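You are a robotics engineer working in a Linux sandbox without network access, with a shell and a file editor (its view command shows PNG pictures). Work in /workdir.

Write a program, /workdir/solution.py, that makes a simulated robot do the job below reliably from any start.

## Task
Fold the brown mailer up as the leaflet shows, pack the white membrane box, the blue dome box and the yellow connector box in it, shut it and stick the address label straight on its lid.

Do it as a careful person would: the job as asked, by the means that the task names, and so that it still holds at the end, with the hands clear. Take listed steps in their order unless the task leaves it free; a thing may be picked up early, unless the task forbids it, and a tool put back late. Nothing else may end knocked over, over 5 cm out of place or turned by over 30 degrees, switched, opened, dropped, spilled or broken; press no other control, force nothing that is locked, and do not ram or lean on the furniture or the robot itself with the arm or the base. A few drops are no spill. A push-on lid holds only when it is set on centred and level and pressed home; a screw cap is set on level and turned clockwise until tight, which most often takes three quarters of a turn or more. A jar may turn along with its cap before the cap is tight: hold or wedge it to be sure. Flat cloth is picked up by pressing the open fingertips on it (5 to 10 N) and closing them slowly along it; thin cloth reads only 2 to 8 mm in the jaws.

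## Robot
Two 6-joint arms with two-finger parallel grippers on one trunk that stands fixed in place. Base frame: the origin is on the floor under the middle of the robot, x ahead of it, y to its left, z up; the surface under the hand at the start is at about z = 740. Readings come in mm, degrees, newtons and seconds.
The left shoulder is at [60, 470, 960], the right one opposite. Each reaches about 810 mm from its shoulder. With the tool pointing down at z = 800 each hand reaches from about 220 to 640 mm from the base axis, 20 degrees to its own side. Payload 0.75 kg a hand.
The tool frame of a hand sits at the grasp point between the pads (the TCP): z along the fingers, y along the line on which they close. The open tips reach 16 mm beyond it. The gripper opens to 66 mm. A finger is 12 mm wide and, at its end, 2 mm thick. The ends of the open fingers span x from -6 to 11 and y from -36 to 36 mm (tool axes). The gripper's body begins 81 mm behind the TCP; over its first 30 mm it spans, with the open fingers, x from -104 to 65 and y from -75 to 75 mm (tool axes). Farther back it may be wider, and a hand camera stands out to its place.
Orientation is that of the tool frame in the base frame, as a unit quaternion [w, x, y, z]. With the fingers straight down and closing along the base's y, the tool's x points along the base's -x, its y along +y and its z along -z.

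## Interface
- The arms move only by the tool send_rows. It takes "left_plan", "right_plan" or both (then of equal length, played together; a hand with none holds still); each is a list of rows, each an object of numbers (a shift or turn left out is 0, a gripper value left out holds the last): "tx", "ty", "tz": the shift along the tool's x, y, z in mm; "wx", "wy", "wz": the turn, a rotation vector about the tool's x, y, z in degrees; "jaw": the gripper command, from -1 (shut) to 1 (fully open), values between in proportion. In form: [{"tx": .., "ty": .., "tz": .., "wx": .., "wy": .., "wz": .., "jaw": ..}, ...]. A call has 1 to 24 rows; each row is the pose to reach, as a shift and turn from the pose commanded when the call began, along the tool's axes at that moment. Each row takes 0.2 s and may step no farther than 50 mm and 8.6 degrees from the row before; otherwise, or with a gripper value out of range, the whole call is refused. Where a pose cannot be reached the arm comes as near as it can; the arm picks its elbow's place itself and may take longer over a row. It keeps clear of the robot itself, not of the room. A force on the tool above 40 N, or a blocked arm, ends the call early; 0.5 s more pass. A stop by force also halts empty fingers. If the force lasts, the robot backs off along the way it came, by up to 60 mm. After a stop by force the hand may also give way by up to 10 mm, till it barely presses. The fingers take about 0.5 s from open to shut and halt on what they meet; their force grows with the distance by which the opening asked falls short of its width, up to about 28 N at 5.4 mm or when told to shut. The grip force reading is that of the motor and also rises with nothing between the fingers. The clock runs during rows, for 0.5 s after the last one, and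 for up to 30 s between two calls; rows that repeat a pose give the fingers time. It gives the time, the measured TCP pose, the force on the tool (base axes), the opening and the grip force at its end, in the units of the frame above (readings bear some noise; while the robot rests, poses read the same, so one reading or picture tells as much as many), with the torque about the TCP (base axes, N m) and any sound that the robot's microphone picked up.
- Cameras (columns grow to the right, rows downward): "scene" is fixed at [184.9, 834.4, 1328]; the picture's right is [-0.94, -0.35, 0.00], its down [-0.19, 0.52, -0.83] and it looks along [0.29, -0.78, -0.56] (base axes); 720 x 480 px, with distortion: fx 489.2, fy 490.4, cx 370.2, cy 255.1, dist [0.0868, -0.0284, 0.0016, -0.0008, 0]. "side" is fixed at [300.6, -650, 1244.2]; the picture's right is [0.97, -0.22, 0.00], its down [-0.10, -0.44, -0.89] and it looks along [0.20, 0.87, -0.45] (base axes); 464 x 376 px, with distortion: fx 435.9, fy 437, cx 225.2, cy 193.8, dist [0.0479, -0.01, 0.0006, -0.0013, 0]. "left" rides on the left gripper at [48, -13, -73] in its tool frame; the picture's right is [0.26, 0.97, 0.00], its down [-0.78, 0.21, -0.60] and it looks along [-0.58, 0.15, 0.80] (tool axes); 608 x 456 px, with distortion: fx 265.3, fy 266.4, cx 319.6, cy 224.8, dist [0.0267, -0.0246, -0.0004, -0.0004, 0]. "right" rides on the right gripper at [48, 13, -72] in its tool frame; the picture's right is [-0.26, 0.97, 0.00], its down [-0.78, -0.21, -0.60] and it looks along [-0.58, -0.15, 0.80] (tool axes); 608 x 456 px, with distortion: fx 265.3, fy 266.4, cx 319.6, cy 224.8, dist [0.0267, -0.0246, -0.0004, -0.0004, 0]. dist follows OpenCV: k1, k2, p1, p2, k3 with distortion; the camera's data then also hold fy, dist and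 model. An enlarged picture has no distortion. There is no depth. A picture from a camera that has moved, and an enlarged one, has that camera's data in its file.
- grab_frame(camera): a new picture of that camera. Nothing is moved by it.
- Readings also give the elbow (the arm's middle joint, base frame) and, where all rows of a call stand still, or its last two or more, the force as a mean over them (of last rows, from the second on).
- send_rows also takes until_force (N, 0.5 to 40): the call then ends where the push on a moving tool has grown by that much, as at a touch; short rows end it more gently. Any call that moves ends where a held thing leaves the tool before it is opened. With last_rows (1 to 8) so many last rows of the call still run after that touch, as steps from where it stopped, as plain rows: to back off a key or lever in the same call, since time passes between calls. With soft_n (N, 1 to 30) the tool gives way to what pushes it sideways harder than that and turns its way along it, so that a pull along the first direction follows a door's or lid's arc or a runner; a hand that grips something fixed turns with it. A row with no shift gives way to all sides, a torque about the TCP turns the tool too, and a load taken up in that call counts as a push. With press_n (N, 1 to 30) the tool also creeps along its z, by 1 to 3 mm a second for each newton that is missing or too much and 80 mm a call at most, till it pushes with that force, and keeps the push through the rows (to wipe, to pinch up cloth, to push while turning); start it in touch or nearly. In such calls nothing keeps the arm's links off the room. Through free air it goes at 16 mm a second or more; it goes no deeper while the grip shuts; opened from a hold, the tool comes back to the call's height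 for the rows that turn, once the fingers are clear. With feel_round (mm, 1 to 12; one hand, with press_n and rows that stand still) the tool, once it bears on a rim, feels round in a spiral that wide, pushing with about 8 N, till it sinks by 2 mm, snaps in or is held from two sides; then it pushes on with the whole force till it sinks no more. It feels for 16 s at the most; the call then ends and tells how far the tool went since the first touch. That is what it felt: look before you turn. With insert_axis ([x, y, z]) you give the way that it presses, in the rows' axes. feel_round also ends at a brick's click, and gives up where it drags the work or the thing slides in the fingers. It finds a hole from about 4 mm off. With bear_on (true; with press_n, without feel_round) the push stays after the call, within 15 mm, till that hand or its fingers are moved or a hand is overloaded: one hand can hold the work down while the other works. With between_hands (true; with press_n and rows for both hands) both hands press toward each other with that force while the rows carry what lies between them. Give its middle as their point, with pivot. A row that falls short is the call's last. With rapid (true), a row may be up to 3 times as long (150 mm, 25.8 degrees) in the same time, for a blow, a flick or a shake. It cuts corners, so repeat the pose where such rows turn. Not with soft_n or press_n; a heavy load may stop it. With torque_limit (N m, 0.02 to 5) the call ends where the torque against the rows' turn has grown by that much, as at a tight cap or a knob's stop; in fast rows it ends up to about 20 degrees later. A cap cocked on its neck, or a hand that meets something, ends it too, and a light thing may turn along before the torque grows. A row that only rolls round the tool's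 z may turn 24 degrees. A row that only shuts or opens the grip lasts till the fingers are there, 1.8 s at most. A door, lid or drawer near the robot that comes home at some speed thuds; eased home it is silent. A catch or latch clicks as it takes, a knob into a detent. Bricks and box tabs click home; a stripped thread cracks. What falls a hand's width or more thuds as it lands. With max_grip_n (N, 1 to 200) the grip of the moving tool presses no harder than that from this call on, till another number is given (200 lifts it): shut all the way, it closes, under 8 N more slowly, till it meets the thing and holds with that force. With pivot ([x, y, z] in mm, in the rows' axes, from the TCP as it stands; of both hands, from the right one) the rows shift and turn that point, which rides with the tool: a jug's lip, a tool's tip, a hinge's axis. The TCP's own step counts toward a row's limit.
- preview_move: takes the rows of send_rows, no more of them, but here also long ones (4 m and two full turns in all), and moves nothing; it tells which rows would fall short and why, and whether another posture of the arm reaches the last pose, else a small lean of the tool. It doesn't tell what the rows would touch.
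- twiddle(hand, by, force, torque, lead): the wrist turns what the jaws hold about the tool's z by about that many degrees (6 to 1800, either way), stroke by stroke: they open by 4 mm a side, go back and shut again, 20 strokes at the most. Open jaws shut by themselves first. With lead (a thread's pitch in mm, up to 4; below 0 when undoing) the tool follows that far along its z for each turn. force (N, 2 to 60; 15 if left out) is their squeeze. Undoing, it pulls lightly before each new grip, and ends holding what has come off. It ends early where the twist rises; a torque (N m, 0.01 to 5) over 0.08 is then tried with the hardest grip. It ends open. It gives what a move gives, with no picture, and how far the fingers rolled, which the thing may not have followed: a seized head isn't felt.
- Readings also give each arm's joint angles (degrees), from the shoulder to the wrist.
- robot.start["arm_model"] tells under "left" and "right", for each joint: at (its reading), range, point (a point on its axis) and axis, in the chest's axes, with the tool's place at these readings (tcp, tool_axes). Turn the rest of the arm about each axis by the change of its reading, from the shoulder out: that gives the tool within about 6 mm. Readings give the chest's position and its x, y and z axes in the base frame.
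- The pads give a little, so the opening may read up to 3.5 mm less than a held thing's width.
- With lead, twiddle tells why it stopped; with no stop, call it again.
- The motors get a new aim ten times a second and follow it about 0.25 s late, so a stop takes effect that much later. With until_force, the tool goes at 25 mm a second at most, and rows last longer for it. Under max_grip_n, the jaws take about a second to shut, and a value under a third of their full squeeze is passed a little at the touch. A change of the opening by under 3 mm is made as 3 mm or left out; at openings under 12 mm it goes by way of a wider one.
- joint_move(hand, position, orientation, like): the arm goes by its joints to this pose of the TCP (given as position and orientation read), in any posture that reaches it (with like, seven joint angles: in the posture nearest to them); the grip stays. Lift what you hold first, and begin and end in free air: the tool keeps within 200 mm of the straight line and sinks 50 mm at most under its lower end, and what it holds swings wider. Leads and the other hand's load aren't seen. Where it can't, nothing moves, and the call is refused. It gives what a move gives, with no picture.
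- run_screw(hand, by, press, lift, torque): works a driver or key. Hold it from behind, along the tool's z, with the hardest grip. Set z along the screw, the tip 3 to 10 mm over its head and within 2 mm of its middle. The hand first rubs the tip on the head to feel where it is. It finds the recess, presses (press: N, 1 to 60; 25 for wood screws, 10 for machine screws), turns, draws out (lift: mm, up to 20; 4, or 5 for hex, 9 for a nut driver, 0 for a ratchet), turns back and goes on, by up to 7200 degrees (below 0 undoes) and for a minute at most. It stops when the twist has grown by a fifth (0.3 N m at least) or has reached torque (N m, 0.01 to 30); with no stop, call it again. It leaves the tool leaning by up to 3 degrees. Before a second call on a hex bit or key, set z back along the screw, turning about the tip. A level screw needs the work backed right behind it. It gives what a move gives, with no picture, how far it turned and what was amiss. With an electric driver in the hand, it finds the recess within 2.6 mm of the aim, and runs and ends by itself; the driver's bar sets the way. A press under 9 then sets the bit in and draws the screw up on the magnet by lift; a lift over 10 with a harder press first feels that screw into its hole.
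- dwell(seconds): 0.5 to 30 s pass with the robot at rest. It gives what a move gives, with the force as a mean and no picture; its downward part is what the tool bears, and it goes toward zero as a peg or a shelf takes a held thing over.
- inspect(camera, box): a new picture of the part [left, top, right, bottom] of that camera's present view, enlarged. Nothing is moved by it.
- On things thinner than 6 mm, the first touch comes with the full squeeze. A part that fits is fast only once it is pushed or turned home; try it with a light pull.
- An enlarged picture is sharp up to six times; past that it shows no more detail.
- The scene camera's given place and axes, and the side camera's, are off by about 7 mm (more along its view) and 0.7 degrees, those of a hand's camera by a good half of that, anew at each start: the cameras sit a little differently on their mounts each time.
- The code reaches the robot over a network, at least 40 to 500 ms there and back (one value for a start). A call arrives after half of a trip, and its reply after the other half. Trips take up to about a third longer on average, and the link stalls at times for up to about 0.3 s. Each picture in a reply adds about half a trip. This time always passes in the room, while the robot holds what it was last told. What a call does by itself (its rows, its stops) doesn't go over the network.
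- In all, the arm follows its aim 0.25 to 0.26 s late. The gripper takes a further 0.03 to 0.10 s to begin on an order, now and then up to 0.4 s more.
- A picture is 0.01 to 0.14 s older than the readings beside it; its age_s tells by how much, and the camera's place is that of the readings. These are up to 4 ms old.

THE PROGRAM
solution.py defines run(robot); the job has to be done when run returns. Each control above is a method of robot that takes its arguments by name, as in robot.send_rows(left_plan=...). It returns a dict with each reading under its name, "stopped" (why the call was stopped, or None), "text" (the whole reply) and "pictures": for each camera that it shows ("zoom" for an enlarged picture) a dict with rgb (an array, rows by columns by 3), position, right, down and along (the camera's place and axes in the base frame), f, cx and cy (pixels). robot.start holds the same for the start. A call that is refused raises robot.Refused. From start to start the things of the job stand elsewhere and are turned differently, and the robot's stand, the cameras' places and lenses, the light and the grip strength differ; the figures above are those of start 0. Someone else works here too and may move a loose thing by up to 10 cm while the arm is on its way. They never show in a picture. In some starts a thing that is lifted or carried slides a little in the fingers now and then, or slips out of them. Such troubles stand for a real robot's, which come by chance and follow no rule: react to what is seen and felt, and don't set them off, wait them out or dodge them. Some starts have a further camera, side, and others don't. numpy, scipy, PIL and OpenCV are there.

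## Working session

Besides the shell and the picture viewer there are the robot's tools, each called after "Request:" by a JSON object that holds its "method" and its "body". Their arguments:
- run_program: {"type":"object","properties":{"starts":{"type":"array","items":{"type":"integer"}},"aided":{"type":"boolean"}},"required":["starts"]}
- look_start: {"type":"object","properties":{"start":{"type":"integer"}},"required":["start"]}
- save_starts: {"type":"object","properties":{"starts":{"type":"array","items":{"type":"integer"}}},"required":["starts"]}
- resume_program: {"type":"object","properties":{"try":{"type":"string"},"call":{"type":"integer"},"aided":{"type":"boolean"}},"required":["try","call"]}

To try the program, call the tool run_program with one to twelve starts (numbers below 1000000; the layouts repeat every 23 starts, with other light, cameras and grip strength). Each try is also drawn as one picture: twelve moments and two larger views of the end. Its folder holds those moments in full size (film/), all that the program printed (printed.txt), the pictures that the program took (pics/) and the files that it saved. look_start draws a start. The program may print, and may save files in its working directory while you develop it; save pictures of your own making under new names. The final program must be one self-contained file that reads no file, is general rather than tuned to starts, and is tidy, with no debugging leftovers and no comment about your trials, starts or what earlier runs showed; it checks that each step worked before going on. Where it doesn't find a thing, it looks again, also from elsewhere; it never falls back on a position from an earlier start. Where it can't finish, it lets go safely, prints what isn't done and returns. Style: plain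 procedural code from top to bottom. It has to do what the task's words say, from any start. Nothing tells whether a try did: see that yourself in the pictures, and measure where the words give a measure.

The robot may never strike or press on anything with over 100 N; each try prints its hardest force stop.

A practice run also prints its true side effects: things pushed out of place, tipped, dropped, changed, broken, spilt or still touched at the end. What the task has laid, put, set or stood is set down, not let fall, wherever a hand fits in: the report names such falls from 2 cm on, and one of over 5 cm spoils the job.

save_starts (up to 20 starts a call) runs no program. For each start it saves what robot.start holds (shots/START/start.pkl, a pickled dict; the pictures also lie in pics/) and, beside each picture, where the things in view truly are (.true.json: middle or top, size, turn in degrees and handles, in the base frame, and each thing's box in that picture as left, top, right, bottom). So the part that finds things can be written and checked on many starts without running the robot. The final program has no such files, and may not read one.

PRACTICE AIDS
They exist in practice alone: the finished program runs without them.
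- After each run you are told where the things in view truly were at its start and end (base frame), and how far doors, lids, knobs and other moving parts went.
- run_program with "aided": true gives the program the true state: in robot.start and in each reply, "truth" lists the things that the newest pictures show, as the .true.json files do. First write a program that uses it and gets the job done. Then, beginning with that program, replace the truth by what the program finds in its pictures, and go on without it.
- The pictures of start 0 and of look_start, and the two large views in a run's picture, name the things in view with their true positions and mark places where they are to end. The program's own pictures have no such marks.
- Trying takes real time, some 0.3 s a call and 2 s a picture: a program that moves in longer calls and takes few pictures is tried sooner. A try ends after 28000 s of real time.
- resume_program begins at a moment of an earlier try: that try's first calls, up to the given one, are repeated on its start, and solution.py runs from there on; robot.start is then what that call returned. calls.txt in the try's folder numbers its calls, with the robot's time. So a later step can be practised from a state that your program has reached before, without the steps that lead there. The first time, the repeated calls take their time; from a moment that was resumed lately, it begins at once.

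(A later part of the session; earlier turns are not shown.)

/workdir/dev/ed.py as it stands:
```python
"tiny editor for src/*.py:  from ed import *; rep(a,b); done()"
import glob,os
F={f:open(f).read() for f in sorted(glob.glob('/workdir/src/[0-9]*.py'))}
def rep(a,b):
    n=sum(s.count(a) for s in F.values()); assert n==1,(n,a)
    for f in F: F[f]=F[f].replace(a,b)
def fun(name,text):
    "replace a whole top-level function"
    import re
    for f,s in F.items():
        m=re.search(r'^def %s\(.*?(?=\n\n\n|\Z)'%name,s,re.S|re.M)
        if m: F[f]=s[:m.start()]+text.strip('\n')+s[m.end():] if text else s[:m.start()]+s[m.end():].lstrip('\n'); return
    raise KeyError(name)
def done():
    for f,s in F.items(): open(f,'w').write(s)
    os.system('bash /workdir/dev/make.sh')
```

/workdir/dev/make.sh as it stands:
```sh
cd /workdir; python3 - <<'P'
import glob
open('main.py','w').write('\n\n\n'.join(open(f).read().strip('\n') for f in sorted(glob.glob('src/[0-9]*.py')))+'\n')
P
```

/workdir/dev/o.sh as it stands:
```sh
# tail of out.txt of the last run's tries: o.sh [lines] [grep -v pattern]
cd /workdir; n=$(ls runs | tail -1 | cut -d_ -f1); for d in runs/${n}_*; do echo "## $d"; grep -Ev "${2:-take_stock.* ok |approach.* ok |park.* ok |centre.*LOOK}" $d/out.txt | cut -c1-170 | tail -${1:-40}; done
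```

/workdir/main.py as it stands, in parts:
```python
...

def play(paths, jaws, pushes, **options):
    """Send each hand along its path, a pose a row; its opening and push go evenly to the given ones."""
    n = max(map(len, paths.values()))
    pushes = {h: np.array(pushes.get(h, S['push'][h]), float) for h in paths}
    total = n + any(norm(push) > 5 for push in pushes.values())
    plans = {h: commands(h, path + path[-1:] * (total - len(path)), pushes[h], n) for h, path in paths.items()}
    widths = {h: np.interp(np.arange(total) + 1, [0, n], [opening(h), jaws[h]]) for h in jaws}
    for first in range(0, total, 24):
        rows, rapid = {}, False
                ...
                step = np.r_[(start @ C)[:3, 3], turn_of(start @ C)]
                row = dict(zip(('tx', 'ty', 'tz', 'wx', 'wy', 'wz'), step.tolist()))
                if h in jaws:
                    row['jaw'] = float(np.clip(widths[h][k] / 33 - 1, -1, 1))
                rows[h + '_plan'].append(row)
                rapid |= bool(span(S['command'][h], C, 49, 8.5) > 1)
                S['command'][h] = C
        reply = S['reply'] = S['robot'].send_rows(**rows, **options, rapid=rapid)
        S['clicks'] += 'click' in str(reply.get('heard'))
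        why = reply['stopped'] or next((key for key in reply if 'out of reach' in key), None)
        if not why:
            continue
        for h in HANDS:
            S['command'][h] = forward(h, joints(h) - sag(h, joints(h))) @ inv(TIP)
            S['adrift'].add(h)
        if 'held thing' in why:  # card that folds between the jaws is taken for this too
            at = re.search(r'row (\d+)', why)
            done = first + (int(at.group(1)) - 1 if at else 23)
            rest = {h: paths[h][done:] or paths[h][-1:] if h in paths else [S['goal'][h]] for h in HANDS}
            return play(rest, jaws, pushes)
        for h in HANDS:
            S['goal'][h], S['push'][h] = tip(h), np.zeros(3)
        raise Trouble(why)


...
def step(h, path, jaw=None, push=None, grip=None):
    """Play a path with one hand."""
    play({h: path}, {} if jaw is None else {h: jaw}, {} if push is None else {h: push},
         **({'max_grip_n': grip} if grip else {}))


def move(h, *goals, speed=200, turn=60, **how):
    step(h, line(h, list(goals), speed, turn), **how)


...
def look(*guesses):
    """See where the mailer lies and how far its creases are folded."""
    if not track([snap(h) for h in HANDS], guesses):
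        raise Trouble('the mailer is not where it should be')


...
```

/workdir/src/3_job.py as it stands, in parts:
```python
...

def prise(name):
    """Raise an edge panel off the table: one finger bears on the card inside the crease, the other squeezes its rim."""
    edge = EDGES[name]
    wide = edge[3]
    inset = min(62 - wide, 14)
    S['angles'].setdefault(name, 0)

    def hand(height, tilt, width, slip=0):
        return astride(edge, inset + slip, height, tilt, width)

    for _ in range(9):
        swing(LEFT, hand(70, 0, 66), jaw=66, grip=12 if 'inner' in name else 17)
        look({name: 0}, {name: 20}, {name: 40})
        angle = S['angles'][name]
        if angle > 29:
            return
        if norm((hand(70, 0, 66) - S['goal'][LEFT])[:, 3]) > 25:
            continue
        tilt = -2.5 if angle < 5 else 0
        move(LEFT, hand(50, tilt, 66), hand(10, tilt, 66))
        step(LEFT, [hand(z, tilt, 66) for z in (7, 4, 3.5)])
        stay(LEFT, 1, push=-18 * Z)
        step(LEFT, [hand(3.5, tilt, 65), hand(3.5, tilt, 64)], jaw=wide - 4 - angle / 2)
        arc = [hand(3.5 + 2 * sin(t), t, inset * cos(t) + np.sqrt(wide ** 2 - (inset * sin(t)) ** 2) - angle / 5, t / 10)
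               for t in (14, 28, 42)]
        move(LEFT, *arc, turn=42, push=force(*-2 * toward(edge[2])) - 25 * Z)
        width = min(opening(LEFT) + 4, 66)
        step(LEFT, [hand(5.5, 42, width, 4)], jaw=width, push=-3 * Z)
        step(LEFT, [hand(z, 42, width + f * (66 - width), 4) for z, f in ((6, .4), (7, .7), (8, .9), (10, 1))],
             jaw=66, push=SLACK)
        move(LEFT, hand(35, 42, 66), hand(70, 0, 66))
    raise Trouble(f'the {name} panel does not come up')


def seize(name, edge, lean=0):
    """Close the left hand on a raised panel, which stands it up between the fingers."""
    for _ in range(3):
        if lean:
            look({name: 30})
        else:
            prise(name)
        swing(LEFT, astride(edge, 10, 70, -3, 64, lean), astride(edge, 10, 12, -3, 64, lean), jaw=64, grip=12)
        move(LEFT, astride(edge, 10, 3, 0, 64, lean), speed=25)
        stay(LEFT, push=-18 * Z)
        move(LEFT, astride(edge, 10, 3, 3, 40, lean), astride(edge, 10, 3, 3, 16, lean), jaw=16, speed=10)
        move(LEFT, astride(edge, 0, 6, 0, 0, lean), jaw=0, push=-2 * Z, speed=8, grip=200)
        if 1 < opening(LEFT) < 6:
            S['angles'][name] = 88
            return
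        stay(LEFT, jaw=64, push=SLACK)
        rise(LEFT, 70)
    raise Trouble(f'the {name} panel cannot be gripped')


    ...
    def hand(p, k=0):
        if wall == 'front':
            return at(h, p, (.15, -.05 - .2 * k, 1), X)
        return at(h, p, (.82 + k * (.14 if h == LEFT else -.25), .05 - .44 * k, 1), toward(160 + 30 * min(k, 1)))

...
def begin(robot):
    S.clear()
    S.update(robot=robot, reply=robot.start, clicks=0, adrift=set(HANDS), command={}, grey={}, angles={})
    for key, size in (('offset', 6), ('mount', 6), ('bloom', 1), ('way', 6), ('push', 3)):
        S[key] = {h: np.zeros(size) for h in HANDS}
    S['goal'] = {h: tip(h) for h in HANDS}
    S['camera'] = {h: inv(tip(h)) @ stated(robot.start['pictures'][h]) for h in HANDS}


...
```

```bash
cd /workdir/dev; cat > /tmp/e.py <<'P'
from ed import *
rep("def play(paths, jaws, pushes, **options):","def play(paths, jaws, pushes, jolts=0, **options):")
rep("""        S['clicks'] += 'click' in str(reply.get('heard'))
""","")
rep("""        if 'held thing' in why:  # card that folds between the jaws is taken for this too
""","""        # Card that folds between the jaws reads as a lost hold, and card that slips under a push as a blow.
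        jolt = 'force' in why and total > n and jolts < 2
        if jolt or 'held thing' in why:
""")
rep("return play(rest, jaws, pushes)","return play(rest, jaws, {h: (1 - .15 * jolt) * push for h, push in pushes.items()}, jolts + jolt)")
rep("clicks=0, ","")
rep("def prise(name):","def prise(name, least=28):")
rep("if angle > 29:","if angle > least:")
rep("""        step(LEFT, [hand(5.5, 42, width, 4)], jaw=width, push=-3 * Z)
        step(LEFT, [hand(z, 42, width + f * (66 - width), 4) for z, f in ((6, .4), (7, .7), (8, .9), (10, 1))],
             jaw=66, push=SLACK)
        move(LEFT, hand(35, 42, 66), hand(70, 0, 66))
""","""        step(LEFT, [hand(7, 38, width, 4), hand(9, 32, width, 4)], jaw=width, push=SLACK)
        move(LEFT, hand(16, 5, 66, 4), jaw=66, turn=40)
        move(LEFT, hand(70, 0, 66, 8))
""")
rep("""    for _ in range(3):
        if lean:
            look({name: 30})
        else:
            prise(name)
""","""    for least in (28, 34, 37):
        if lean:
            look({name: 30})
        else:
            prise(name, least)
""")
done()
P
PYTHONPATH=. python3 /tmp/e.py; cd ..
```

```text
(no output)
```

Request:
{"method": "run_program", "body": {"starts": [12,0,1,2,3,4,6,7], "aided": true}}

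```text
start 12: the program ran to its end; ended at 215 s after 182 calls; force stops 1, the hardest at 40 N; side effects: none; picture: runs/103_start12/film.png
truly, at the start (base frame, mm): brown mailer middle [395.0, 18.0, 741.0], turned -88.0 degrees; white membrane box middle [310.0, 208.0, 748.0], turned -102.0 degrees; brown mailer inside top [399.0, 18.0, 743.0], turned -88.0 degrees; blue dome box middle [494.0, 276.0, 748.0], turned -14.0 degrees; yellow connector box middle [623.0, 177.0, 748.0], turned -95.0 degrees; address label middle [299.0, -358.0, 815.0], turned -80.0 degrees; brown mailer right front ear middle [328.0, -95.0, 741.0], turned to -0.0 degrees (shut 90.0, open 0.0); brown mailer right outer wall middle [400.0, -100.0, 741.0], turned to -0.0 degrees (shut 90.0, open 0.0); brown mailer right wall top middle [401.0, -128.0, 741.0], turned to 0.0 degrees (shut 90.0, open 0.0); brown mailer right inner wall middle [402.0, -155.0, 741.0], turned to 0.0 degrees (shut 90.0, open 0.0); brown mailer front wall middle [322.0, 15.0, 741.0], turned to 0.0 degrees (shut 90.0, open 0.0); brown mailer right back ear middle [471.0, -90.0, 741.0], turned to 0.0 degrees (shut 90.0, open 0.0); brown mailer back wall middle [468.0, 21.0, 741.0], turned to -0.0 degrees (shut 90.0, open 0.0); brown mailer left inner wall middle [388.0, 191.0, 741.0], turned to 0.0 degrees (shut 90.0, open 0.0); brown mailer left wall top middle [389.0, 164.0, 741.0], turned to 0.0 degrees (shut 90.0, open 0.0); brown mailer right lid wing middle [544.0, -76.0, 741.0], turned to 0.0 degrees (shut 90.0, open 0.0)
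truly, at the end (base frame, mm): brown mailer middle [369.0, 221.0, 741.0], turned -94.0 degrees; white membrane box middle [590.0, 400.0, 748.0], turned 0.0 degrees; brown mailer inside top [373.0, 221.0, 743.0], turned -94.0 degrees; blue dome box middle [592.0, 470.0, 748.0], turned 0.0 degrees; yellow connector box middle [489.0, 416.0, 748.0], turned 0.0 degrees; address label middle [299.0, -358.0, 815.0], turned -80.0 degrees; brown mailer front wall middle [300.0, 225.0, 754.0], turned to 32.2 degrees (shut 90.0, open 0.0); brown mailer left front ear middle [309.0, 336.0, 754.0], turned to 0.2 degrees (shut 90.0, open 0.0); brown mailer left outer wall middle [377.0, 339.0, 742.0], turned to 1.1 degrees (shut 90.0, open 0.0); brown mailer left wall top middle [379.0, 366.0, 743.0], turned to 0.8 degrees (shut 90.0, open 0.0); brown mailer back wall middle [442.0, 216.0, 742.0], turned to 0.1 degrees (shut 90.0, open 0.0); brown mailer right front ear middle [294.0, 115.0, 754.0], turned to 0.1 degrees (shut 90.0, open 0.0); brown mailer left inner wall middle [380.0, 385.0, 760.0], turned to 46.0 degrees (shut 90.0, open 0.0); brown mailer left back ear middle [448.0, 326.0, 742.0], turned to 0.1 degrees (shut 90.0, open 0.0); brown mailer right outer wall middle [361.0, 103.0, 742.0], turned to 0.5 degrees (shut 90.0, open 0.0); brown mailer right wall top middle [359.0, 75.0, 742.0], turned to -0.0 degrees (shut 90.0, open 0.0)
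truly, parts that move: brown mailer right front ear turns from 90 (shut) to 0 (open) degrees: -0 at the start, -0 to 0.1 on the way, 0.1 at the end; brown mailer right outer wall turns from 90 (shut) to 0 (open) degrees: -0 at the start, -0.2 to 0.5 on the way, 0.5 at the end; brown mailer right wall top turns from 90 (shut) to 0 (open) degrees: 0 at the start, 0 to 1.4 on the way, -0 at the end; brown mailer right inner wall turns from 90 (shut) to 0 (open) degrees: 0 at the start, 0 to 63.1 on the way, 28.4 at the end; brown mailer front wall turns from 90 (shut) to 0 (open) degrees: 0 at the start, 0 to 66.7 on the way, 32.2 at the end; brown mailer right back ear turns from 90 (shut) to 0 (open) degrees: 0 at the start, 0 to 0.4 on the way, 0.4 at the end; brown mailer back wall turns from 90 (shut) to 0 (open) degrees: -0 at the start, -0.1 to 0.3 on the way, 0.1 at the end; brown mailer left inner wall turns from 90 (shut) to 0 (open) degrees: 0 at the start, -0.5 to 96.6 on the way, 46 at the end

start 0: the program ran to its end; ended at 693 s after 553 calls; force stops 2, the hardest at 40 N; side effects: none; picture: runs/103_start0/film.png
truly, at the start (base frame, mm): brown mailer middle [393.0, 148.0, 741.0], turned -76.0 degrees; white membrane box middle [458.0, 446.0, 748.0], turned -32.0 degrees; brown mailer inside top [397.0, 149.0, 743.0], turned -76.0 degrees; blue dome box middle [581.0, 359.0, 748.0], turned 99.0 degrees; yellow connector box middle [654.0, 327.0, 748.0], turned 177.0 degrees; address label middle [510.0, -199.0, 815.0], turned -97.0 degrees; brown mailer right front ear middle [350.0, 23.0, 741.0], turned to -0.0 degrees (shut 90.0, open 0.0); brown mailer front wall middle [323.0, 130.0, 741.0], turned to 0.0 degrees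 (shut 90.0, open 0.0); brown mailer right outer wall middle [421.0, 33.0, 741.0], turned to -0.0 degrees (shut 90.0, open 0.0); brown mailer right wall top middle [428.0, 6.0, 741.0], turned to 0.0 degrees (shut 90.0, open 0.0); brown mailer left inner wall middle [352.0, 316.0, 741.0], turned to 0.0 degrees (shut 90.0, open 0.0); brown mailer right inner wall middle [435.0, -20.0, 741.0], turned to 0.0 degrees (shut 90.0, open 0.0); brown mailer left wall top middle [358.0, 289.0, 741.0], turned to 0.0 degrees (shut 90.0, open 0.0); brown mailer left outer wall middle [365.0, 262.0, 741.0], turned to -0.0 degrees (shut 90.0, open 0.0); brown mailer left back ear middle [436.0, 272.0, 741.0], turned to 0.0 degrees (shut 90.0, open 0.0); brown mailer left front ear middle [297.0, 238.0, 741.0], turned to -0.0 degrees (shut 90.0, open 0.0)
truly, at the end (base frame, mm): brown mailer middle [359.0, 110.0, 741.0], turned -89.0 degrees; white membrane box middle [363.0, 111.0, 767.0], turned -90.0 degrees; brown mailer inside top [363.0, 110.0, 743.0], turned -89.0 degrees; blue dome box middle [362.0, 137.0, 751.0], turned 0.0 degrees; yellow connector box middle [365.0, 84.0, 751.0], turned 1.0 degrees; address label middle [510.0, -199.0, 815.0], turned -97.0 degrees; brown mailer left wall top middle [357.0, 200.0, 790.0], turned to 90.7 degrees (shut 90.0, open 0.0); brown mailer right wall top middle [361.0, 20.0, 791.0], turned to 79.7 degrees (shut 90.0, open 0.0); brown mailer left lid wing middle [358.0, 191.0, 771.0], turned to 91.7 degrees (shut 90.0, open 0.0); brown mailer left outer wall middle [357.0, 203.0, 766.0], turned to 89.4 degrees (shut 90.0, open 0.0); brown mailer right front ear middle [333.0, 19.0, 765.0], turned to 89.4 degrees (shut 90.0, open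 0.0); brown mailer left inner wall middle [358.0, 196.0, 767.0], turned to 88.4 degrees (shut 90.0, open 0.0); brown mailer left front ear middle [329.0, 199.0, 765.0], turned to 89.4 degrees (shut 90.0, open 0.0); brown mailer left back ear middle [385.0, 200.0, 764.0], turned to 89.4 degrees (shut 90.0, open 0.0); brown mailer right outer wall middle [361.0, 16.0, 766.0], turned to 89.5 degrees (shut 90.0, open 0.0); brown mailer right inner wall middle [361.0, 23.0, 768.0], turned to 99.4 degrees (shut 90.0, open 0.0)
truly, parts that move: brown mailer right front ear turns from 90 (shut) to 0 (open) degrees: -0 at the start, -0 to 156.4 on the way, 89.4 at the end; brown mailer front wall turns from 90 (shut) to 0 (open) degrees: 0 at the start, 0 to 89.7 on the way, 89 at the end; brown mailer right outer wall turns from 90 (shut) to 0 (open) degrees: -0 at the start, -0.2 to 90.5 on the way, 89.5 at the end; brown mailer right wall top turns from 90 (shut) to 0 (open) degrees: 0 at the start, -4.9 to 90.6 on the way, 79.7 at the end; brown mailer left inner wall turns from 90 (shut) to 0 (open) degrees: 0 at the start, -0.1 to 109.1 on the way, 88.4 at the end; brown mailer right inner wall turns from 90 (shut) to 0 (open) degrees: 0 at the start, 0 to 111.2 on the way, 99.4 at the end; brown mailer left wall top turns from 90 (shut) to 0 (open) degrees: 0 at the start, -2.5 to 99.2 on the way, 90.7 at the end; brown mailer left outer wall turns from 90 (shut) to 0 (open) degrees: -0 at the start, -0.2 to 90.5 on the way, 89.4 at the end

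start 1: the program ran to its end; ended at 403 s after 307 calls; force stops 1, the hardest at 40 N; side effects: pk box front is still touched; picture: runs/103_start1/film.png
truly, at the start (base frame, mm): brown mailer middle [379.0, -66.0, 741.0], turned -96.0 degrees; white membrane box middle [553.0, 195.0, 748.0], turned 167.0 degrees; brown mailer inside top [383.0, -67.0, 743.0], turned -96.0 degrees; blue dome box middle [330.0, 232.0, 748.0], turned 34.0 degrees; yellow connector box middle [567.0, 102.0, 748.0], turned -62.0 degrees; address label middle [534.0, -313.0, 815.0], turned -93.0 degrees; brown mailer left inner wall middle [398.0, 106.0, 741.0], turned to 0.0 degrees (shut 90.0, open 0.0); brown mailer left wall top middle [395.0, 79.0, 741.0], turned to 0.0 degrees (shut 90.0, open 0.0); brown mailer right outer wall middle [366.0, -184.0, 741.0], turned to -0.0 degrees (shut 90.0, open 0.0); brown mailer right wall top middle [363.0, -211.0, 741.0], turned to 0.0 degrees (shut 90.0, open 0.0); brown mailer right inner wall middle [361.0, -238.0, 741.0], turned to 0.0 degrees (shut 90.0, open 0.0); brown mailer right back ear middle [438.0, -184.0, 741.0], turned to 0.0 degrees (shut 90.0, open 0.0); brown mailer left outer wall middle [392.0, 51.0, 741.0], turned to -0.0 degrees (shut 90.0, open 0.0); brown mailer right front ear middle [296.0, -169.0, 741.0], turned to -0.0 degrees (shut 90.0, open 0.0); brown mailer left front ear middle [320.0, 51.0, 741.0], turned to -0.0 degrees (shut 90.0, open 0.0); brown mailer left back ear middle [462.0, 36.0, 741.0], turned to 0.0 degrees (shut 90.0, open 0.0)
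truly, at the end (base frame, mm): brown mailer middle [362.0, 135.0, 742.0], turned -90.0 degrees; white membrane box middle [389.0, 445.0, 748.0], turned -180.0 degrees; brown mailer inside top [366.0, 135.0, 743.0], turned -90.0 degrees; blue dome box middle [586.0, 400.0, 748.0], turned 0.0 degrees; yellow connector box middle [509.0, 416.0, 748.0], turned 0.0 degrees; address label middle [534.0, -313.0, 815.0], turned -93.0 degrees; brown mailer right front ear middle [311.0, 24.0, 764.0], turned to 1.4 degrees (shut 90.0, open 0.0); brown mailer left front ear middle [310.0, 245.0, 764.0], turned to 0.5 degrees (shut 90.0, open 0.0); brown mailer front wall middle [310.0, 135.0, 765.0], turned to 81.1 degrees (shut 90.0, open 0.0); brown mailer right wall top middle [362.0, -11.0, 742.0], turned to 0.5 degrees (shut 90.0, open 0.0); brown mailer right inner wall middle [362.0, -33.0, 757.0], turned to 37.0 degrees (shut 90.0, open 0.0); brown mailer left outer wall middle [362.0, 253.0, 742.0], turned to 0.3 degrees (shut 90.0, open 0.0); brown mailer right outer wall middle [362.0, 17.0, 742.0], turned to 0.5 degrees (shut 90.0, open 0.0); brown mailer left wall top middle [361.0, 281.0, 742.0], turned to 0.6 degrees (shut 90.0, open 0.0); brown mailer right back ear middle [395.0, 46.0, 768.0], turned to 93.4 degrees (shut 90.0, open 0.0); brown mailer left inner wall middle [361.0, 301.0, 759.0], turned to 43.9 degrees (shut 90.0, open 0.0)
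truly, parts that move: brown mailer left inner wall turns from 90 (shut) to 0 (open) degrees: 0 at the start, 0 to 92.3 on the way, 43.9 at the end; brown mailer left wall top turns from 90 (shut) to 0 (open) degrees: 0 at the start, 0 to 6.4 on the way, 0.6 at the end; brown mailer right outer wall turns from 90 (shut) to 0 (open) degrees: -0 at the start, -0.3 to 1 on the way, 0.5 at the end; brown mailer right wall top turns from 90 (shut) to 0 (open) degrees: 0 at the start, -0.3 to 1.8 on the way, 0.5 at the end; brown mailer right inner wall turns from 90 (shut) to 0 (open) degrees: 0 at the start, 0 to 78.9 on the way, 37 at the end; brown mailer right back ear turns from 90 (shut) to 0 (open) degrees: 0 at the start, -70.5 to 165.2 on the way, 93.4 at the end; brown mailer left outer wall turns from 90 (shut) to 0 (open) degrees: -0 at the start, -0.2 to 3.4 on the way, 0.3 at the end; brown mailer right front ear turns from 90 (shut) to 0 (open) degrees: -0 at the start, -0 to 1.4 on the way, 1.4 at the end

start 2: the program ran to its end; ended at 409 s after 323 calls; force stops 3, the hardest at 42 N; side effects: pk box front is still touched; picture: runs/103_start2/film.png
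truly, at the start (base frame, mm): brown mailer middle [341.0, -102.0, 741.0], turned -82.0 degrees; white membrane box middle [430.0, 299.0, 748.0], turned 58.0 degrees; brown mailer inside top [345.0, -102.0, 743.0], turned -82.0 degrees; blue dome box middle [376.0, 180.0, 748.0], turned -138.0 degrees; yellow connector box middle [440.0, 86.0, 748.0], turned 51.0 degrees; address label middle [448.0, -313.0, 815.0], turned -84.0 degrees; brown mailer right back ear middle [427.0, -202.0, 741.0], turned to 0.0 degrees (shut 90.0, open 0.0); brown mailer right outer wall middle [357.0, -219.0, 741.0], turned to -0.0 degrees (shut 90.0, open 0.0); brown mailer right wall top middle [361.0, -247.0, 741.0], turned to 0.0 degrees (shut 90.0, open 0.0); label feeder middle [508.0, -306.0, 777.0], turned -84.0 degrees; brown mailer right inner wall middle [364.0, -273.0, 741.0], turned to 0.0 degrees (shut 90.0, open 0.0); brown mailer right lid wing middle [498.0, -181.0, 741.0], turned to 0.0 degrees (shut 90.0, open 0.0); brown mailer right front ear middle [285.0, -221.0, 741.0], turned to -0.0 degrees (shut 90.0, open 0.0); brown mailer back wall middle [413.0, -92.0, 741.0], turned to -0.0 degrees (shut 90.0, open 0.0); brown mailer lid middle [484.0, -82.0, 741.0], turned to -0.0 degrees (shut 90.0, open 0.0); brown mailer front wall middle [269.0, -112.0, 741.0], turned to 0.0 degrees (shut 90.0, open 0.0)
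truly, at the end (base frame, mm): brown mailer middle [391.0, 120.0, 741.0], turned -91.0 degrees; white membrane box middle [586.0, 400.0, 748.0], turned 180.0 degrees; brown mailer inside top [395.0, 120.0, 743.0], turned -91.0 degrees; blue dome box middle [591.0, 467.0, 748.0], turned -180.0 degrees; yellow connector box middle [515.0, 463.0, 748.0], turned -180.0 degrees; address label middle [448.0, -313.0, 815.0], turned -84.0 degrees; brown mailer right back ear middle [447.0, 11.0, 764.0], turned to -32.2 degrees (shut 90.0, open 0.0); brown mailer left front ear middle [339.0, 232.0, 764.0], turned to 0.2 degrees (shut 90.0, open 0.0); brown mailer front wall middle [336.0, 121.0, 765.0], turned to 74.4 degrees (shut 90.0, open 0.0); brown mailer left outer wall middle [394.0, 238.0, 742.0], turned to 0.9 degrees (shut 90.0, open 0.0); brown mailer right wall top middle [387.0, -26.0, 742.0], turned to 0.5 degrees (shut 90.0, open 0.0); brown mailer right outer wall middle [387.0, 2.0, 742.0], turned to 0.6 degrees (shut 90.0, open 0.0); brown mailer right inner wall middle [386.0, -47.0, 758.0], turned to 40.6 degrees (shut 90.0, open 0.0); brown mailer right lid wing middle [436.0, 19.0, 838.0], turned to 0.7 degrees (shut 90.0, open 0.0); brown mailer left wall top middle [394.0, 266.0, 742.0], turned to 0.6 degrees (shut 90.0, open 0.0); brown mailer left inner wall middle [395.0, 286.0, 759.0], turned to 42.6 degrees (shut 90.0, open 0.0)
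truly, parts that move: brown mailer right back ear turns from 90 (shut) to 0 (open) degrees: 0 at the start, -65.3 to 0.5 on the way, -32.2 at the end; brown mailer right outer wall turns from 90 (shut) to 0 (open) degrees: -0 at the start, -0.2 to 1.4 on the way, 0.6 at the end; brown mailer right wall top turns from 90 (shut) to 0 (open) degrees: 0 at the start, -0.9 to 2.1 on the way, 0.5 at the end; brown mailer right inner wall turns from 90 (shut) to 0 (open) degrees: 0 at the start, 0 to 88.4 on the way, 40.6 at the end; brown mailer right lid wing turns from 90 (shut) to 0 (open) degrees: 0 at the start, 0 to 0.7 on the way, 0.7 at the end; brown mailer right front ear turns from 90 (shut) to 0 (open) degrees: -0 at the start, -0 to 0.3 on the way, 0.3 at the end; brown mailer back wall turns from 90 (shut) to 0 (open) degrees: -0 at the start, -0.2 to 158.6 on the way, 89.8 at the end; brown mailer lid turns from 90 (shut) to 0 (open) degrees: -0 at the start, -0.1 to 26 on the way, 1.6 at the end

start 3: the program ran to its end; ended at 156 s after 170 calls; force stops 0; side effects: none; picture: runs/103_start3/film.png
truly, at the start (base frame, mm): brown mailer middle [324.0, 47.0, 741.0], turned -99.0 degrees; white membrane box middle [503.0, 283.0, 748.0], turned 157.0 degrees; brown mailer inside top [328.0, 47.0, 743.0], turned -99.0 degrees; blue dome box middle [519.0, 430.0, 748.0], turned -121.0 degrees; yellow connector box middle [434.0, 376.0, 748.0], turned -102.0 degrees; address label middle [513.0, -253.0, 815.0], turned -101.0 degrees; brown mailer front wall middle [253.0, 59.0, 741.0], turned to 0.0 degrees (shut 90.0, open 0.0); brown mailer right outer wall middle [305.0, -69.0, 741.0], turned to -0.0 degrees (shut 90.0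, open 0.0); brown mailer right front ear middle [236.0, -50.0, 741.0], turned to -0.0 degrees (shut 90.0, open 0.0); brown mailer right wall top middle [301.0, -97.0, 741.0], turned to 0.0 degrees (shut 90.0, open 0.0); brown mailer back wall middle [397.0, 36.0, 741.0], turned to -0.0 degrees (shut 90.0, open 0.0); brown mailer right back ear middle [377.0, -73.0, 741.0], turned to 0.0 degrees (shut 90.0, open 0.0); brown mailer right inner wall middle [297.0, -123.0, 741.0], turned to 0.0 degrees (shut 90.0, open 0.0); brown mailer left front ear middle [271.0, 168.0, 741.0], turned to -0.0 degrees (shut 90.0, open 0.0); brown mailer left outer wall middle [343.0, 164.0, 741.0], turned to -0.0 degrees (shut 90.0, open 0.0); brown mailer right lid wing middle [452.0, -74.0, 741.0], turned to 0.0 degrees (shut 90.0, open 0.0)
truly, at the end (base frame, mm): brown mailer middle [324.0, 47.0, 741.0], turned -99.0 degrees; white membrane box middle [503.0, 283.0, 748.0], turned 157.0 degrees; brown mailer inside top [328.0, 47.0, 743.0], turned -99.0 degrees; blue dome box middle [519.0, 430.0, 748.0], turned -121.0 degrees; yellow connector box middle [434.0, 376.0, 748.0], turned -102.0 degrees; address label middle [513.0, -253.0, 815.0], turned -101.0 degrees; brown mailer left inner wall middle [352.0, 218.0, 741.0], turned to 0.0 degrees (shut 90.0, open 0.0); brown mailer left wall top middle [348.0, 191.0, 741.0], turned to 0.0 degrees (shut 90.0, open 0.0); brown mailer left front ear middle [271.0, 168.0, 741.0], turned to -0.0 degrees (shut 90.0, open 0.0); brown mailer left outer wall middle [343.0, 164.0, 741.0], turned to -0.0 degrees (shut 90.0, open 0.0); brown mailer right inner wall middle [297.0, -123.0, 741.0], turned to 0.0 degrees (shut 90.0, open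 0.0); brown mailer right wall top middle [301.0, -97.0, 741.0], turned to 0.0 degrees (shut 90.0, open 0.0); brown mailer left back ear middle [413.0, 145.0, 741.0], turned to 0.0 degrees (shut 90.0, open 0.0); brown mailer right outer wall middle [305.0, -69.0, 741.0], turned to -0.0 degrees (shut 90.0, open 0.0); brown mailer front wall middle [253.0, 59.0, 741.0], turned to 0.0 degrees (shut 90.0, open 0.0); brown mailer right back ear middle [377.0, -73.0, 741.0], turned to 0.0 degrees (shut 90.0, open 0.0)
truly, parts that move: brown mailer front wall turns from 90 (shut) to 0 (open) degrees: 0 at the start, 0 to 0 on the way, 0 at the end; brown mailer right outer wall turns from 90 (shut) to 0 (open) degrees: -0 at the start, -0 to -0 on the way, -0 at the end; brown mailer right front ear turns from 90 (shut) to 0 (open) degrees: -0 at the start, -0 to -0 on the way, -0 at the end; brown mailer right wall top turns from 90 (shut) to 0 (open) degrees: 0 at the start, 0 to 0 on the way, 0 at the end; brown mailer back wall turns from 90 (shut) to 0 (open) degrees: -0 at the start, -0 to -0 on the way, -0 at the end; brown mailer right back ear turns from 90 (shut) to 0 (open) degrees: 0 at the start, 0 to 0 on the way, 0 at the end; brown mailer right inner wall turns from 90 (shut) to 0 (open) degrees: 0 at the start, 0 to 0 on the way, 0 at the end; brown mailer left front ear turns from 90 (shut) to 0 (open) degrees: -0 at the start, -0 to -0 on the way, -0 at the end

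start 4: the program ran to its end; ended at 126 s after 123 calls; force stops 0; side effects: none; picture: runs/103_start4/film.png
truly, at the start (base frame, mm): brown mailer middle [382.0, 11.0, 741.0], turned -66.0 degrees; white membrane box middle [633.0, 263.0, 748.0], turned 50.0 degrees; brown mailer inside top [385.0, 13.0, 743.0], turned -66.0 degrees; blue dome box middle [294.0, 272.0, 748.0], turned -74.0 degrees; yellow connector box middle [500.0, 274.0, 748.0], turned 67.0 degrees; address label middle [296.0, -261.0, 815.0], turned -85.0 degrees; brown mailer front wall middle [315.0, -18.0, 741.0], turned to 0.0 degrees (shut 90.0, open 0.0); brown mailer right front ear middle [361.0, -119.0, 741.0], turned to -0.0 degrees (shut 90.0, open 0.0); brown mailer right outer wall middle [429.0, -97.0, 741.0], turned to -0.0 degrees (shut 90.0, open 0.0); brown mailer right wall top middle [440.0, -122.0, 741.0], turned to 0.0 degrees (shut 90.0, open 0.0); brown mailer back wall middle [449.0, 41.0, 741.0], turned to -0.0 degrees (shut 90.0, open 0.0); brown mailer left lid wing middle [474.0, 161.0, 741.0], turned to 0.0 degrees (shut 90.0, open 0.0); brown mailer right back ear middle [492.0, -61.0, 741.0], turned to 0.0 degrees (shut 90.0, open 0.0); brown mailer right inner wall middle [451.0, -147.0, 741.0], turned to 0.0 degrees (shut 90.0, open 0.0); brown mailer left inner wall middle [312.0, 170.0, 741.0], turned to 0.0 degrees (shut 90.0, open 0.0); brown mailer left back ear middle [403.0, 142.0, 741.0], turned to 0.0 degrees (shut 90.0, open 0.0)
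truly, at the end (base frame, mm): brown mailer middle [382.0, 11.0, 741.0], turned -66.0 degrees; white membrane box middle [633.0, 263.0, 748.0], turned 50.0 degrees; brown mailer inside top [385.0, 13.0, 743.0], turned -66.0 degrees; blue dome box middle [590.0, 407.0, 748.0], turned 0.0 degrees; yellow connector box middle [590.0, 353.0, 748.0], turned -180.0 degrees; address label middle [296.0, -261.0, 815.0], turned -85.0 degrees; label feeder middle [357.0, -256.0, 777.0], turned -85.0 degrees; brown mailer left inner wall middle [312.0, 170.0, 741.0], turned to 0.0 degrees (shut 90.0, open 0.0); brown mailer left wall top middle [323.0, 145.0, 741.0], turned to 0.0 degrees (shut 90.0, open 0.0); brown mailer left outer wall middle [334.0, 119.0, 741.0], turned to -0.0 degrees (shut 90.0, open 0.0); brown mailer right front ear middle [361.0, -119.0, 741.0], turned to -0.0 degrees (shut 90.0, open 0.0); brown mailer left back ear middle [403.0, 142.0, 741.0], turned to 0.0 degrees (shut 90.0, open 0.0); brown mailer left front ear middle [272.0, 84.0, 741.0], turned to -0.0 degrees (shut 90.0, open 0.0); brown mailer right inner wall middle [451.0, -147.0, 741.0], turned to 0.0 degrees (shut 90.0, open 0.0); brown mailer right wall top middle [440.0, -122.0, 741.0], turned to 0.0 degrees (shut 90.0, open 0.0); brown mailer right outer wall middle [429.0, -97.0, 741.0], turned to -0.0 degrees (shut 90.0, open 0.0)
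truly, parts that move: brown mailer front wall turns from 90 (shut) to 0 (open) degrees: 0 at the start, 0 to 0 on the way, 0 at the end; brown mailer right front ear turns from 90 (shut) to 0 (open) degrees: -0 at the start, -0 to -0 on the way, -0 at the end; brown mailer right outer wall turns from 90 (shut) to 0 (open) degrees: -0 at the start, -0 to -0 on the way, -0 at the end; brown mailer right wall top turns from 90 (shut) to 0 (open) degrees: 0 at the start, 0 to 0 on the way, 0 at the end; brown mailer back wall turns from 90 (shut) to 0 (open) degrees: -0 at the start, -0 to -0 on the way, -0 at the end; brown mailer left lid wing turns from 90 (shut) to 0 (open) degrees: 0 at the start, 0 to 0 on the way, 0 at the end; brown mailer right back ear turns from 90 (shut) to 0 (open) degrees: 0 at the start, 0 to 0 on the way, 0 at the end; brown mailer right inner wall turns from 90 (shut) to 0 (open) degrees: 0 at the start, 0 to 0 on the way, 0 at the end

start 6: the program ran to its end; ended at 447 s after 339 calls; force stops 1, the hardest at 40 N; side effects: pk box front is still touched; picture: runs/103_start6/film.png
truly, at the start (base frame, mm): brown mailer middle [505.0, -50.0, 741.0], turned 130.0 degrees; white membrane box middle [349.0, 314.0, 748.0], turned 61.0 degrees; brown mailer inside top [502.0, -52.0, 743.0], turned 130.0 degrees; blue dome box middle [346.0, 199.0, 748.0], turned 46.0 degrees; yellow connector box middle [452.0, 206.0, 748.0], turned 11.0 degrees; address label middle [396.0, -384.0, 815.0], turned -73.0 degrees; brown mailer right lid wing middle [330.0, -66.0, 741.0], turned to 0.0 degrees (shut 90.0, open 0.0); brown mailer lid middle [394.0, -142.0, 741.0], turned to -0.0 degrees (shut 90.0, open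 0.0); brown mailer tuck flap middle [341.0, -185.0, 741.0], turned to -0.0 degrees (shut 90.0, open 0.0); brown mailer right back ear middle [379.0, -10.0, 741.0], turned to 0.0 degrees (shut 90.0, open 0.0); brown mailer back wall middle [448.0, -97.0, 741.0], turned to -0.0 degrees (shut 90.0, open 0.0); brown mailer right inner wall middle [394.0, 83.0, 741.0], turned to 0.0 degrees (shut 90.0, open 0.0); brown mailer right wall top middle [412.0, 62.0, 741.0], turned to 0.0 degrees (shut 90.0, open 0.0); brown mailer right outer wall middle [429.0, 41.0, 741.0], turned to -0.0 degrees (shut 90.0, open 0.0); brown mailer left lid wing middle [457.0, -219.0, 741.0], turned to 0.0 degrees (shut 90.0, open 0.0); brown mailer right front ear middle [489.0, 81.0, 741.0], turned to -0.0 degrees (shut 90.0, open 0.0)
truly, at the end (base frame, mm): brown mailer middle [361.0, 137.0, 742.0], turned -90.0 degrees; white membrane box middle [582.0, 404.0, 748.0], turned -179.0 degrees; brown mailer inside top [365.0, 137.0, 743.0], turned -90.0 degrees; blue dome box middle [585.0, 472.0, 748.0], turned -179.0 degrees; yellow connector box middle [505.0, 467.0, 748.0], turned 1.0 degrees; address label middle [396.0, -384.0, 815.0], turned -73.0 degrees; brown mailer right front ear middle [310.0, 26.0, 765.0], turned to 0.8 degrees (shut 90.0, open 0.0); brown mailer left front ear middle [308.0, 247.0, 764.0], turned to 0.6 degrees (shut 90.0, open 0.0); brown mailer front wall middle [309.0, 137.0, 766.0], turned to 81.3 degrees (shut 90.0, open 0.0); brown mailer left outer wall middle [360.0, 255.0, 742.0], turned to 0.5 degrees (shut 90.0, open 0.0); brown mailer right inner wall middle [363.0, -30.0, 758.0], turned to 40.7 degrees (shut 90.0, open 0.0); brown mailer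 right wall top middle [362.0, -9.0, 742.0], turned to 0.9 degrees (shut 90.0, open 0.0); brown mailer right outer wall middle [362.0, 19.0, 742.0], turned to 0.3 degrees (shut 90.0, open 0.0); brown mailer left wall top middle [360.0, 283.0, 742.0], turned to 0.8 degrees (shut 90.0, open 0.0); brown mailer right back ear middle [394.0, 48.0, 768.0], turned to 92.1 degrees (shut 90.0, open 0.0); brown mailer left inner wall middle [360.0, 304.0, 758.0], turned to 41.4 degrees (shut 90.0, open 0.0)
truly, parts that move: brown mailer right lid wing turns from 90 (shut) to 0 (open) degrees: 0 at the start, 0 to 0.6 on the way, 0.6 at the end; brown mailer lid turns from 90 (shut) to 0 (open) degrees: -0 at the start, -1 to 25.2 on the way, 0.9 at the end; brown mailer tuck flap turns from 90 (shut) to 0 (open) degrees: -0 at the start, -19.6 to 98.6 on the way, 4.7 at the end; brown mailer right back ear turns from 90 (shut) to 0 (open) degrees: 0 at the start, -70 to 163.2 on the way, 92.1 at the end; brown mailer back wall turns from 90 (shut) to 0 (open) degrees: -0 at the start, -0.7 to 160 on the way, 79.8 at the end; brown mailer right inner wall turns from 90 (shut) to 0 (open) degrees: 0 at the start, -0.1 to 85.8 on the way, 40.7 at the end; brown mailer right wall top turns from 90 (shut) to 0 (open) degrees: 0 at the start, -0.6 to 2.2 on the way, 0.9 at the end; brown mailer right outer wall turns from 90 (shut) to 0 (open) degrees: -0 at the start, -0.2 to 1.4 on the way, 0.3 at the end

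start 7: the program ran to its end; ended at 447 s after 298 calls; force stops 1, the hardest at 40 N; side effects: pk box front is still touched; picture: runs/103_start7/film.png
truly, at the start (base frame, mm): brown mailer middle [404.0, -86.0, 741.0], turned -70.0 degrees; white membrane box middle [642.0, 214.0, 748.0], turned 91.0 degrees; brown mailer inside top [408.0, -84.0, 743.0], turned -70.0 degrees; blue dome box middle [410.0, 156.0, 748.0], turned 128.0 degrees; yellow connector box middle [365.0, 283.0, 748.0], turned 138.0 degrees; address label middle [298.0, -356.0, 815.0], turned -114.0 degrees; brown mailer front wall middle [336.0, -111.0, 741.0], turned to 0.0 degrees (shut 90.0, open 0.0); brown mailer right front ear middle [375.0, -214.0, 741.0], turned to -0.0 degrees (shut 90.0, open 0.0); brown mailer left front ear middle [299.0, -6.0, 741.0], turned to -0.0 degrees (shut 90.0, open 0.0); brown mailer right outer wall middle [445.0, -196.0, 741.0], turned to -0.0 degrees (shut 90.0, open 0.0); brown mailer left inner wall middle [345.0, 77.0, 741.0], turned to 0.0 degrees (shut 90.0, open 0.0); brown mailer left outer wall middle [364.0, 25.0, 741.0], turned to -0.0 degrees (shut 90.0, open 0.0); brown mailer back wall middle [473.0, -60.0, 741.0], turned to -0.0 degrees (shut 90.0, open 0.0); brown mailer left wall top middle [354.0, 51.0, 741.0], turned to 0.0 degrees (shut 90.0, open 0.0); brown mailer right wall top middle [455.0, -223.0, 741.0], turned to 0.0 degrees (shut 90.0, open 0.0); brown mailer left back ear middle [434.0, 43.0, 741.0], turned to 0.0 degrees (shut 90.0, open 0.0)
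truly, at the end (base frame, mm): brown mailer middle [420.0, 94.0, 742.0], turned -90.0 degrees; white membrane box middle [482.0, 442.0, 748.0], turned -179.0 degrees; brown mailer inside top [424.0, 94.0, 743.0], turned -90.0 degrees; blue dome box middle [582.0, 462.0, 748.0], turned -179.0 degrees; yellow connector box middle [584.0, 405.0, 748.0], turned -180.0 degrees; address label middle [298.0, -356.0, 815.0], turned -114.0 degrees; brown mailer left front ear middle [369.0, 205.0, 764.0], turned to 0.4 degrees (shut 90.0, open 0.0); brown mailer front wall middle [369.0, 94.0, 766.0], turned to 83.7 degrees (shut 90.0, open 0.0); brown mailer left outer wall middle [419.0, 212.0, 742.0], turned to 0.9 degrees (shut 90.0, open 0.0); brown mailer left wall top middle [419.0, 240.0, 742.0], turned to 0.5 degrees (shut 90.0, open 0.0); brown mailer left inner wall middle [419.0, 262.0, 758.0], turned to 39.6 degrees (shut 90.0, open 0.0); brown mailer right lid wing middle [464.0, -5.0, 838.0], turned to 0.7 degrees (shut 90.0, open 0.0); brown mailer back wall middle [468.0, 95.0, 766.0], turned to 92.2 degrees (shut 90.0, open 0.0); brown mailer left back ear middle [480.0, 201.0, 765.0], turned to -37.9 degrees (shut 90.0, open 0.0); brown mailer left lid wing middle [463.0, 194.0, 838.0], turned to 0.7 degrees (shut 90.0, open 0.0); brown mailer lid middle [464.0, 95.0, 837.0], turned to 0.8 degrees (shut 90.0, open 0.0)
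truly, parts that move: brown mailer front wall turns from 90 (shut) to 0 (open) degrees: 0 at the start, 0 to 83.7 on the way, 83.7 at the end; brown mailer right front ear turns from 90 (shut) to 0 (open) degrees: -0 at the start, -0 to 0.2 on the way, 0.2 at the end; brown mailer left front ear turns from 90 (shut) to 0 (open) degrees: -0 at the start, -0 to 0.5 on the way, 0.4 at the end; brown mailer right outer wall turns from 90 (shut) to 0 (open) degrees: -0 at the start, -0.2 to 1.1 on the way, 1 at the end; brown mailer left inner wall turns from 90 (shut) to 0 (open) degrees: 0 at the start, -0.1 to 79.1 on the way, 39.6 at the end; brown mailer left outer wall turns from 90 (shut) to 0 (open) degrees: -0 at the start, -0.3 to 4.2 on the way, 0.9 at the end; brown mailer back wall turns from 90 (shut) to 0 (open) degrees: -0 at the start, -0.1 to 160.5 on the way, 92.2 at the end; brown mailer left wall top turns from 90 (shut) to 0 (open) degrees: 0 at the start, -0.6 to 9.1 on the way, 0.5 at the end
```

```bash
cd /workdir; bash dev/o.sh 9; for d in runs/103_*; do echo $d $(ls -l --time-style=+%T $d | awk 'NR>1{print $6}' | sort | tail -1) $(tail -1 $d/out.txt); done
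```

```text
## runs/103_start0
#514 pack:1352 white box ok 0.68 0.91/113 368,115,-90 1.1,-0.6,-0.3
== shut the lid #515 649s cpu 21
#519 clamp:1222 LOOK 0.99/320 was -3.4,1.3,0.5 is -0.6,-0.4,-0.6 rbe=89+6 ri=98-8
#524 shut:1383 LOOK 0.99/243 was -0.6,-0.4,0.4 is 0.1,-0.2,0.6 rbe=89+6 rfe=89-5 ri=100-10
#538 shut:1395 l-32,-20,75 e1,2,12 w18/5 stopped: stopped in row 1 (left hand): the held thing left the tool; the commanded pose is now the measured o stopped in row 1 (l
#539 shut:1395 l-33,-25,60 e-0,-2,-4 w19/5 r189,-41,151 e-1,-1,1 w36/0 stopped: stopped in row 3 (left hand): the held thing left the tool; the commanded pose is now the 
#553 shut:1402 LOOK 0.99/403 was -2.9,1.8,-1.4 is -0.2,0.3,-0.0 lbe=89-5 lt=91+8 lid=~83 rfe=89-6 ri=99-9 rt=80+6
FAIL Trouble('the lid springs open') shut:1404
end #553 693s cpu 22
## runs/103_start1
#285 back_wall:1053 LOOK 0.98/251 was -7.5,-0.1,-0.7 is 0.7,-0.4,-0.4 back=95-0 tuck=3-2
== fold the front wall up #285 371s cpu 15
#288 seize:944 LOOK 0.99/133 was 0.7,-0.4,-0.4 is 1.6,0.0,-0.6 front=33+2
#297 front_wall:1076 LOOK 0.88/52 was 1.9,-2.8,0.1 is 2.0,1.6,-0.2 front=81+2 lbe=-36-5
== fold the right ears in #297 386s cpu 16
#305 fold_ears:1134 LOOK 0.88/110 was 1.0,1.6,-0.2 is 0.5,0.6,0.1 lbe=-36-6 rbe=~90
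#307 fold_ears:1132>fold_ear:1117 r133,-62,24 e12,-1,11 w0/0 stopped: stopped in row 5 (right hand): the force on the tool passed its limit at 40 N (the readings are from
FAIL Trouble('stopped in row 5 (right hand): the force on the tool passed its limit at 40 N (the readings are from after the stop); the commanded pose is now the measured
end #307 403s cpu 16
## runs/103_start12
== raise its edges #137 150s cpu 8
#140 prise:919 LOOK 0.93/190 was 0.1,0.2,-0.3 is -0.4,-0.5,-0.3 ri=0+4
#151 prise:919 LOOK 0.96/179 was -2.4,-19.5,2.7 is -0.5,-0.5,0.4 ri=20+0
#162 prise:919 LOOK 0.95/166 was -3.5,-20.5,2.4 is -1.0,-0.8,-0.2 ri=28+0
#165 prise:919 LOOK 0.98/271 was -1.0,-0.8,-0.2 is 0.8,0.6,-0.3 front=0+0
#176 prise:919 LOOK 0.99/273 was -11.2,3.6,-0.3 is 1.5,0.4,0.0 front=21+3
#182 raise_edges:1002>prise:934 l-30,-59,21 e0,-9,-0 w49/0 F-0,1,8 stopped: stopped in row 2 (left hand): the force on the tool passed its limit at 40 N (the readings are
FAIL Trouble('stopped in row 2 (left hand): the force on the tool passed its limit at 40 N (the readings are from after the stop); the commanded pose is now the measured 
end #182 215s cpu 10
## runs/103_start2
== fold the front wall up #299 380s cpu 16
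#302 seize:944 LOOK 0.98/137 was -0.2,-2.0,0.0 is 0.4,0.0,0.1 front=24+3
#306 front_wall:1072>seize:950 l-49,-60,7 e6,-14,2 w49/3 stopped: stopped in row 14 (left hand): the force on the tool passed its limit at 40 N (the readings are from sto
#312 seize:944 LOOK 0.92/109 was -25.6,4.0,1.1 is 0.2,-0.3,-0.5 front=24+2
#322 front_wall:1076 LOOK 0.95/78 was -26.3,10.7,1.7 is 0.8,2.1,0.2 front=69+3 lbe=-32-4
== fold the right ears in #322 406s cpu 17
#323 fold_ears:1132>fold_ear:1117 r126,81,8 e16,6,-4 w0/26 stopped: stopped in row 8 (left hand): the force on the tool passed its limit at 42 N (the readings are from  s
FAIL Trouble('stopped in row 8 (left hand): the force on the tool passed its limit at 42 N (the readings are from after the stop); the commanded pose is now the measured 
end #323 409s cpu 17
## runs/103_start3
== find the things #0 0s cpu 0
FAIL Trouble('the views of the mailer do not agree') take_stock:867 calibrate:651
end #170 156s cpu 13
## runs/103_start4
#78 :672 white box ok 0.87 0.46/134 632,255,-130 -0.8,-7.6,-0.5
#80 approach:792 white box LOST 0.35 0.49/42 628,259,-130 -4.5,-4.3,-0.1
#93 :672 white box ok 0.87 0.53/164 631,257,-128 -1.7,-6.0,1.7
#95 approach:792 white box LOST 0.25 0.00/0 708,352,-88 75.0,89.0,42.0
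#108 :672 white box ok 0.87 0.50/154 631,257,-128 -2.3,-5.7,1.8
#110 approach:792 white box LOST 0.31 0.39/34 629,259,-130 -4.4,-4.1,-0.1
#123 :672 white box ok 0.88 0.49/152 630,258,-129 -3.1,-5.3,1.2
FAIL Trouble('the white box does not stay in its place') clear_table:886 park:852 pick:829 approach:797
end #123 126s cpu 8
## runs/103_start6
#317 back_wall:1053 LOOK 0.97/223 was -4.4,-0.6,-0.4 is 0.7,-0.2,0.1 back=~94 tuck=5-2
== fold the front wall up #317 416s cpu 15
#320 seize:944 LOOK 0.98/122 was 0.7,-0.2,0.1 is 0.8,-0.4,0.1 front=45+1
#329 front_wall:1076 LOOK 0.95/38 was 3.4,-2.3,0.3 is 1.9,0.5,-0.3 front=81+0
== fold the right ears in #329 430s cpu 16
#337 fold_ears:1134 LOOK 0.94/92 was 0.9,1.5,-0.3 is 0.3,0.8,0.1 lbe=-36+4 rbe=~90
#339 fold_ears:1132>fold_ear:1117 r137,-58,26 e16,4,14 w0/0 stopped: stopped in row 5 (right hand): the force on the tool passed its limit at 40 N (the readings are from 
FAIL Trouble('stopped in row 5 (right hand): the force on the tool passed its limit at 40 N (the readings are from after the stop); the commanded pose is now the measured
end #339 446s cpu 16
## runs/103_start7
#253 prise:919 LOOK 0.93/243 was 24.6,-6.3,0.7 is -1.4,0.2,0.3 tuck=37-15
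#261 back_wall:1022 LOOK 0.95/228 was 5.1,-1.3,0.2 is -0.6,0.8,-0.1 li=40+5
#275 back_wall:1034 LOOK 0.96/150 was 3.2,2.0,0.2 is -0.3,-1.6,0.5
#290 back_wall:1053 LOOK 0.96/226 was -6.3,-1.6,-0.5 is 0.4,-1.5,-0.4 back=96+3 tuck=3-3
== fold the front wall up #290 433s cpu 14
#293 seize:944 LOOK 0.97/123 was 0.4,-1.5,-0.4 is 1.1,-1.5,-0.6 front=30+6 lid=2-5
#298 front_wall:1072>seize:951 l-52,-52,8 e3,-3,0 w5/5 stopped: stopped in row 3 (left hand): the force on the tool passed its limit at 40 N (the readings are from  stopp
FAIL Trouble('stopped in row 3 (left hand): the force on the tool passed its limit at 40 N (the readings are from after the stop); the commanded pose is now the measured 
end #298 447s cpu 14
runs/103_start0 17:41:22 end #553 693s cpu 22
runs/103_start1 17:25:12 end #307 403s cpu 16
runs/103_start12 17:16:29 end #182 215s cpu 10
runs/103_start2 17:25:20 end #323 409s cpu 17
runs/103_start3 17:13:55 end #170 156s cpu 13
runs/103_start4 17:13:10 end #123 126s cpu 8
runs/103_start6 17:26:05 end #339 446s cpu 16
runs/103_start7 17:25:15 end #298 447s cpu 14
```

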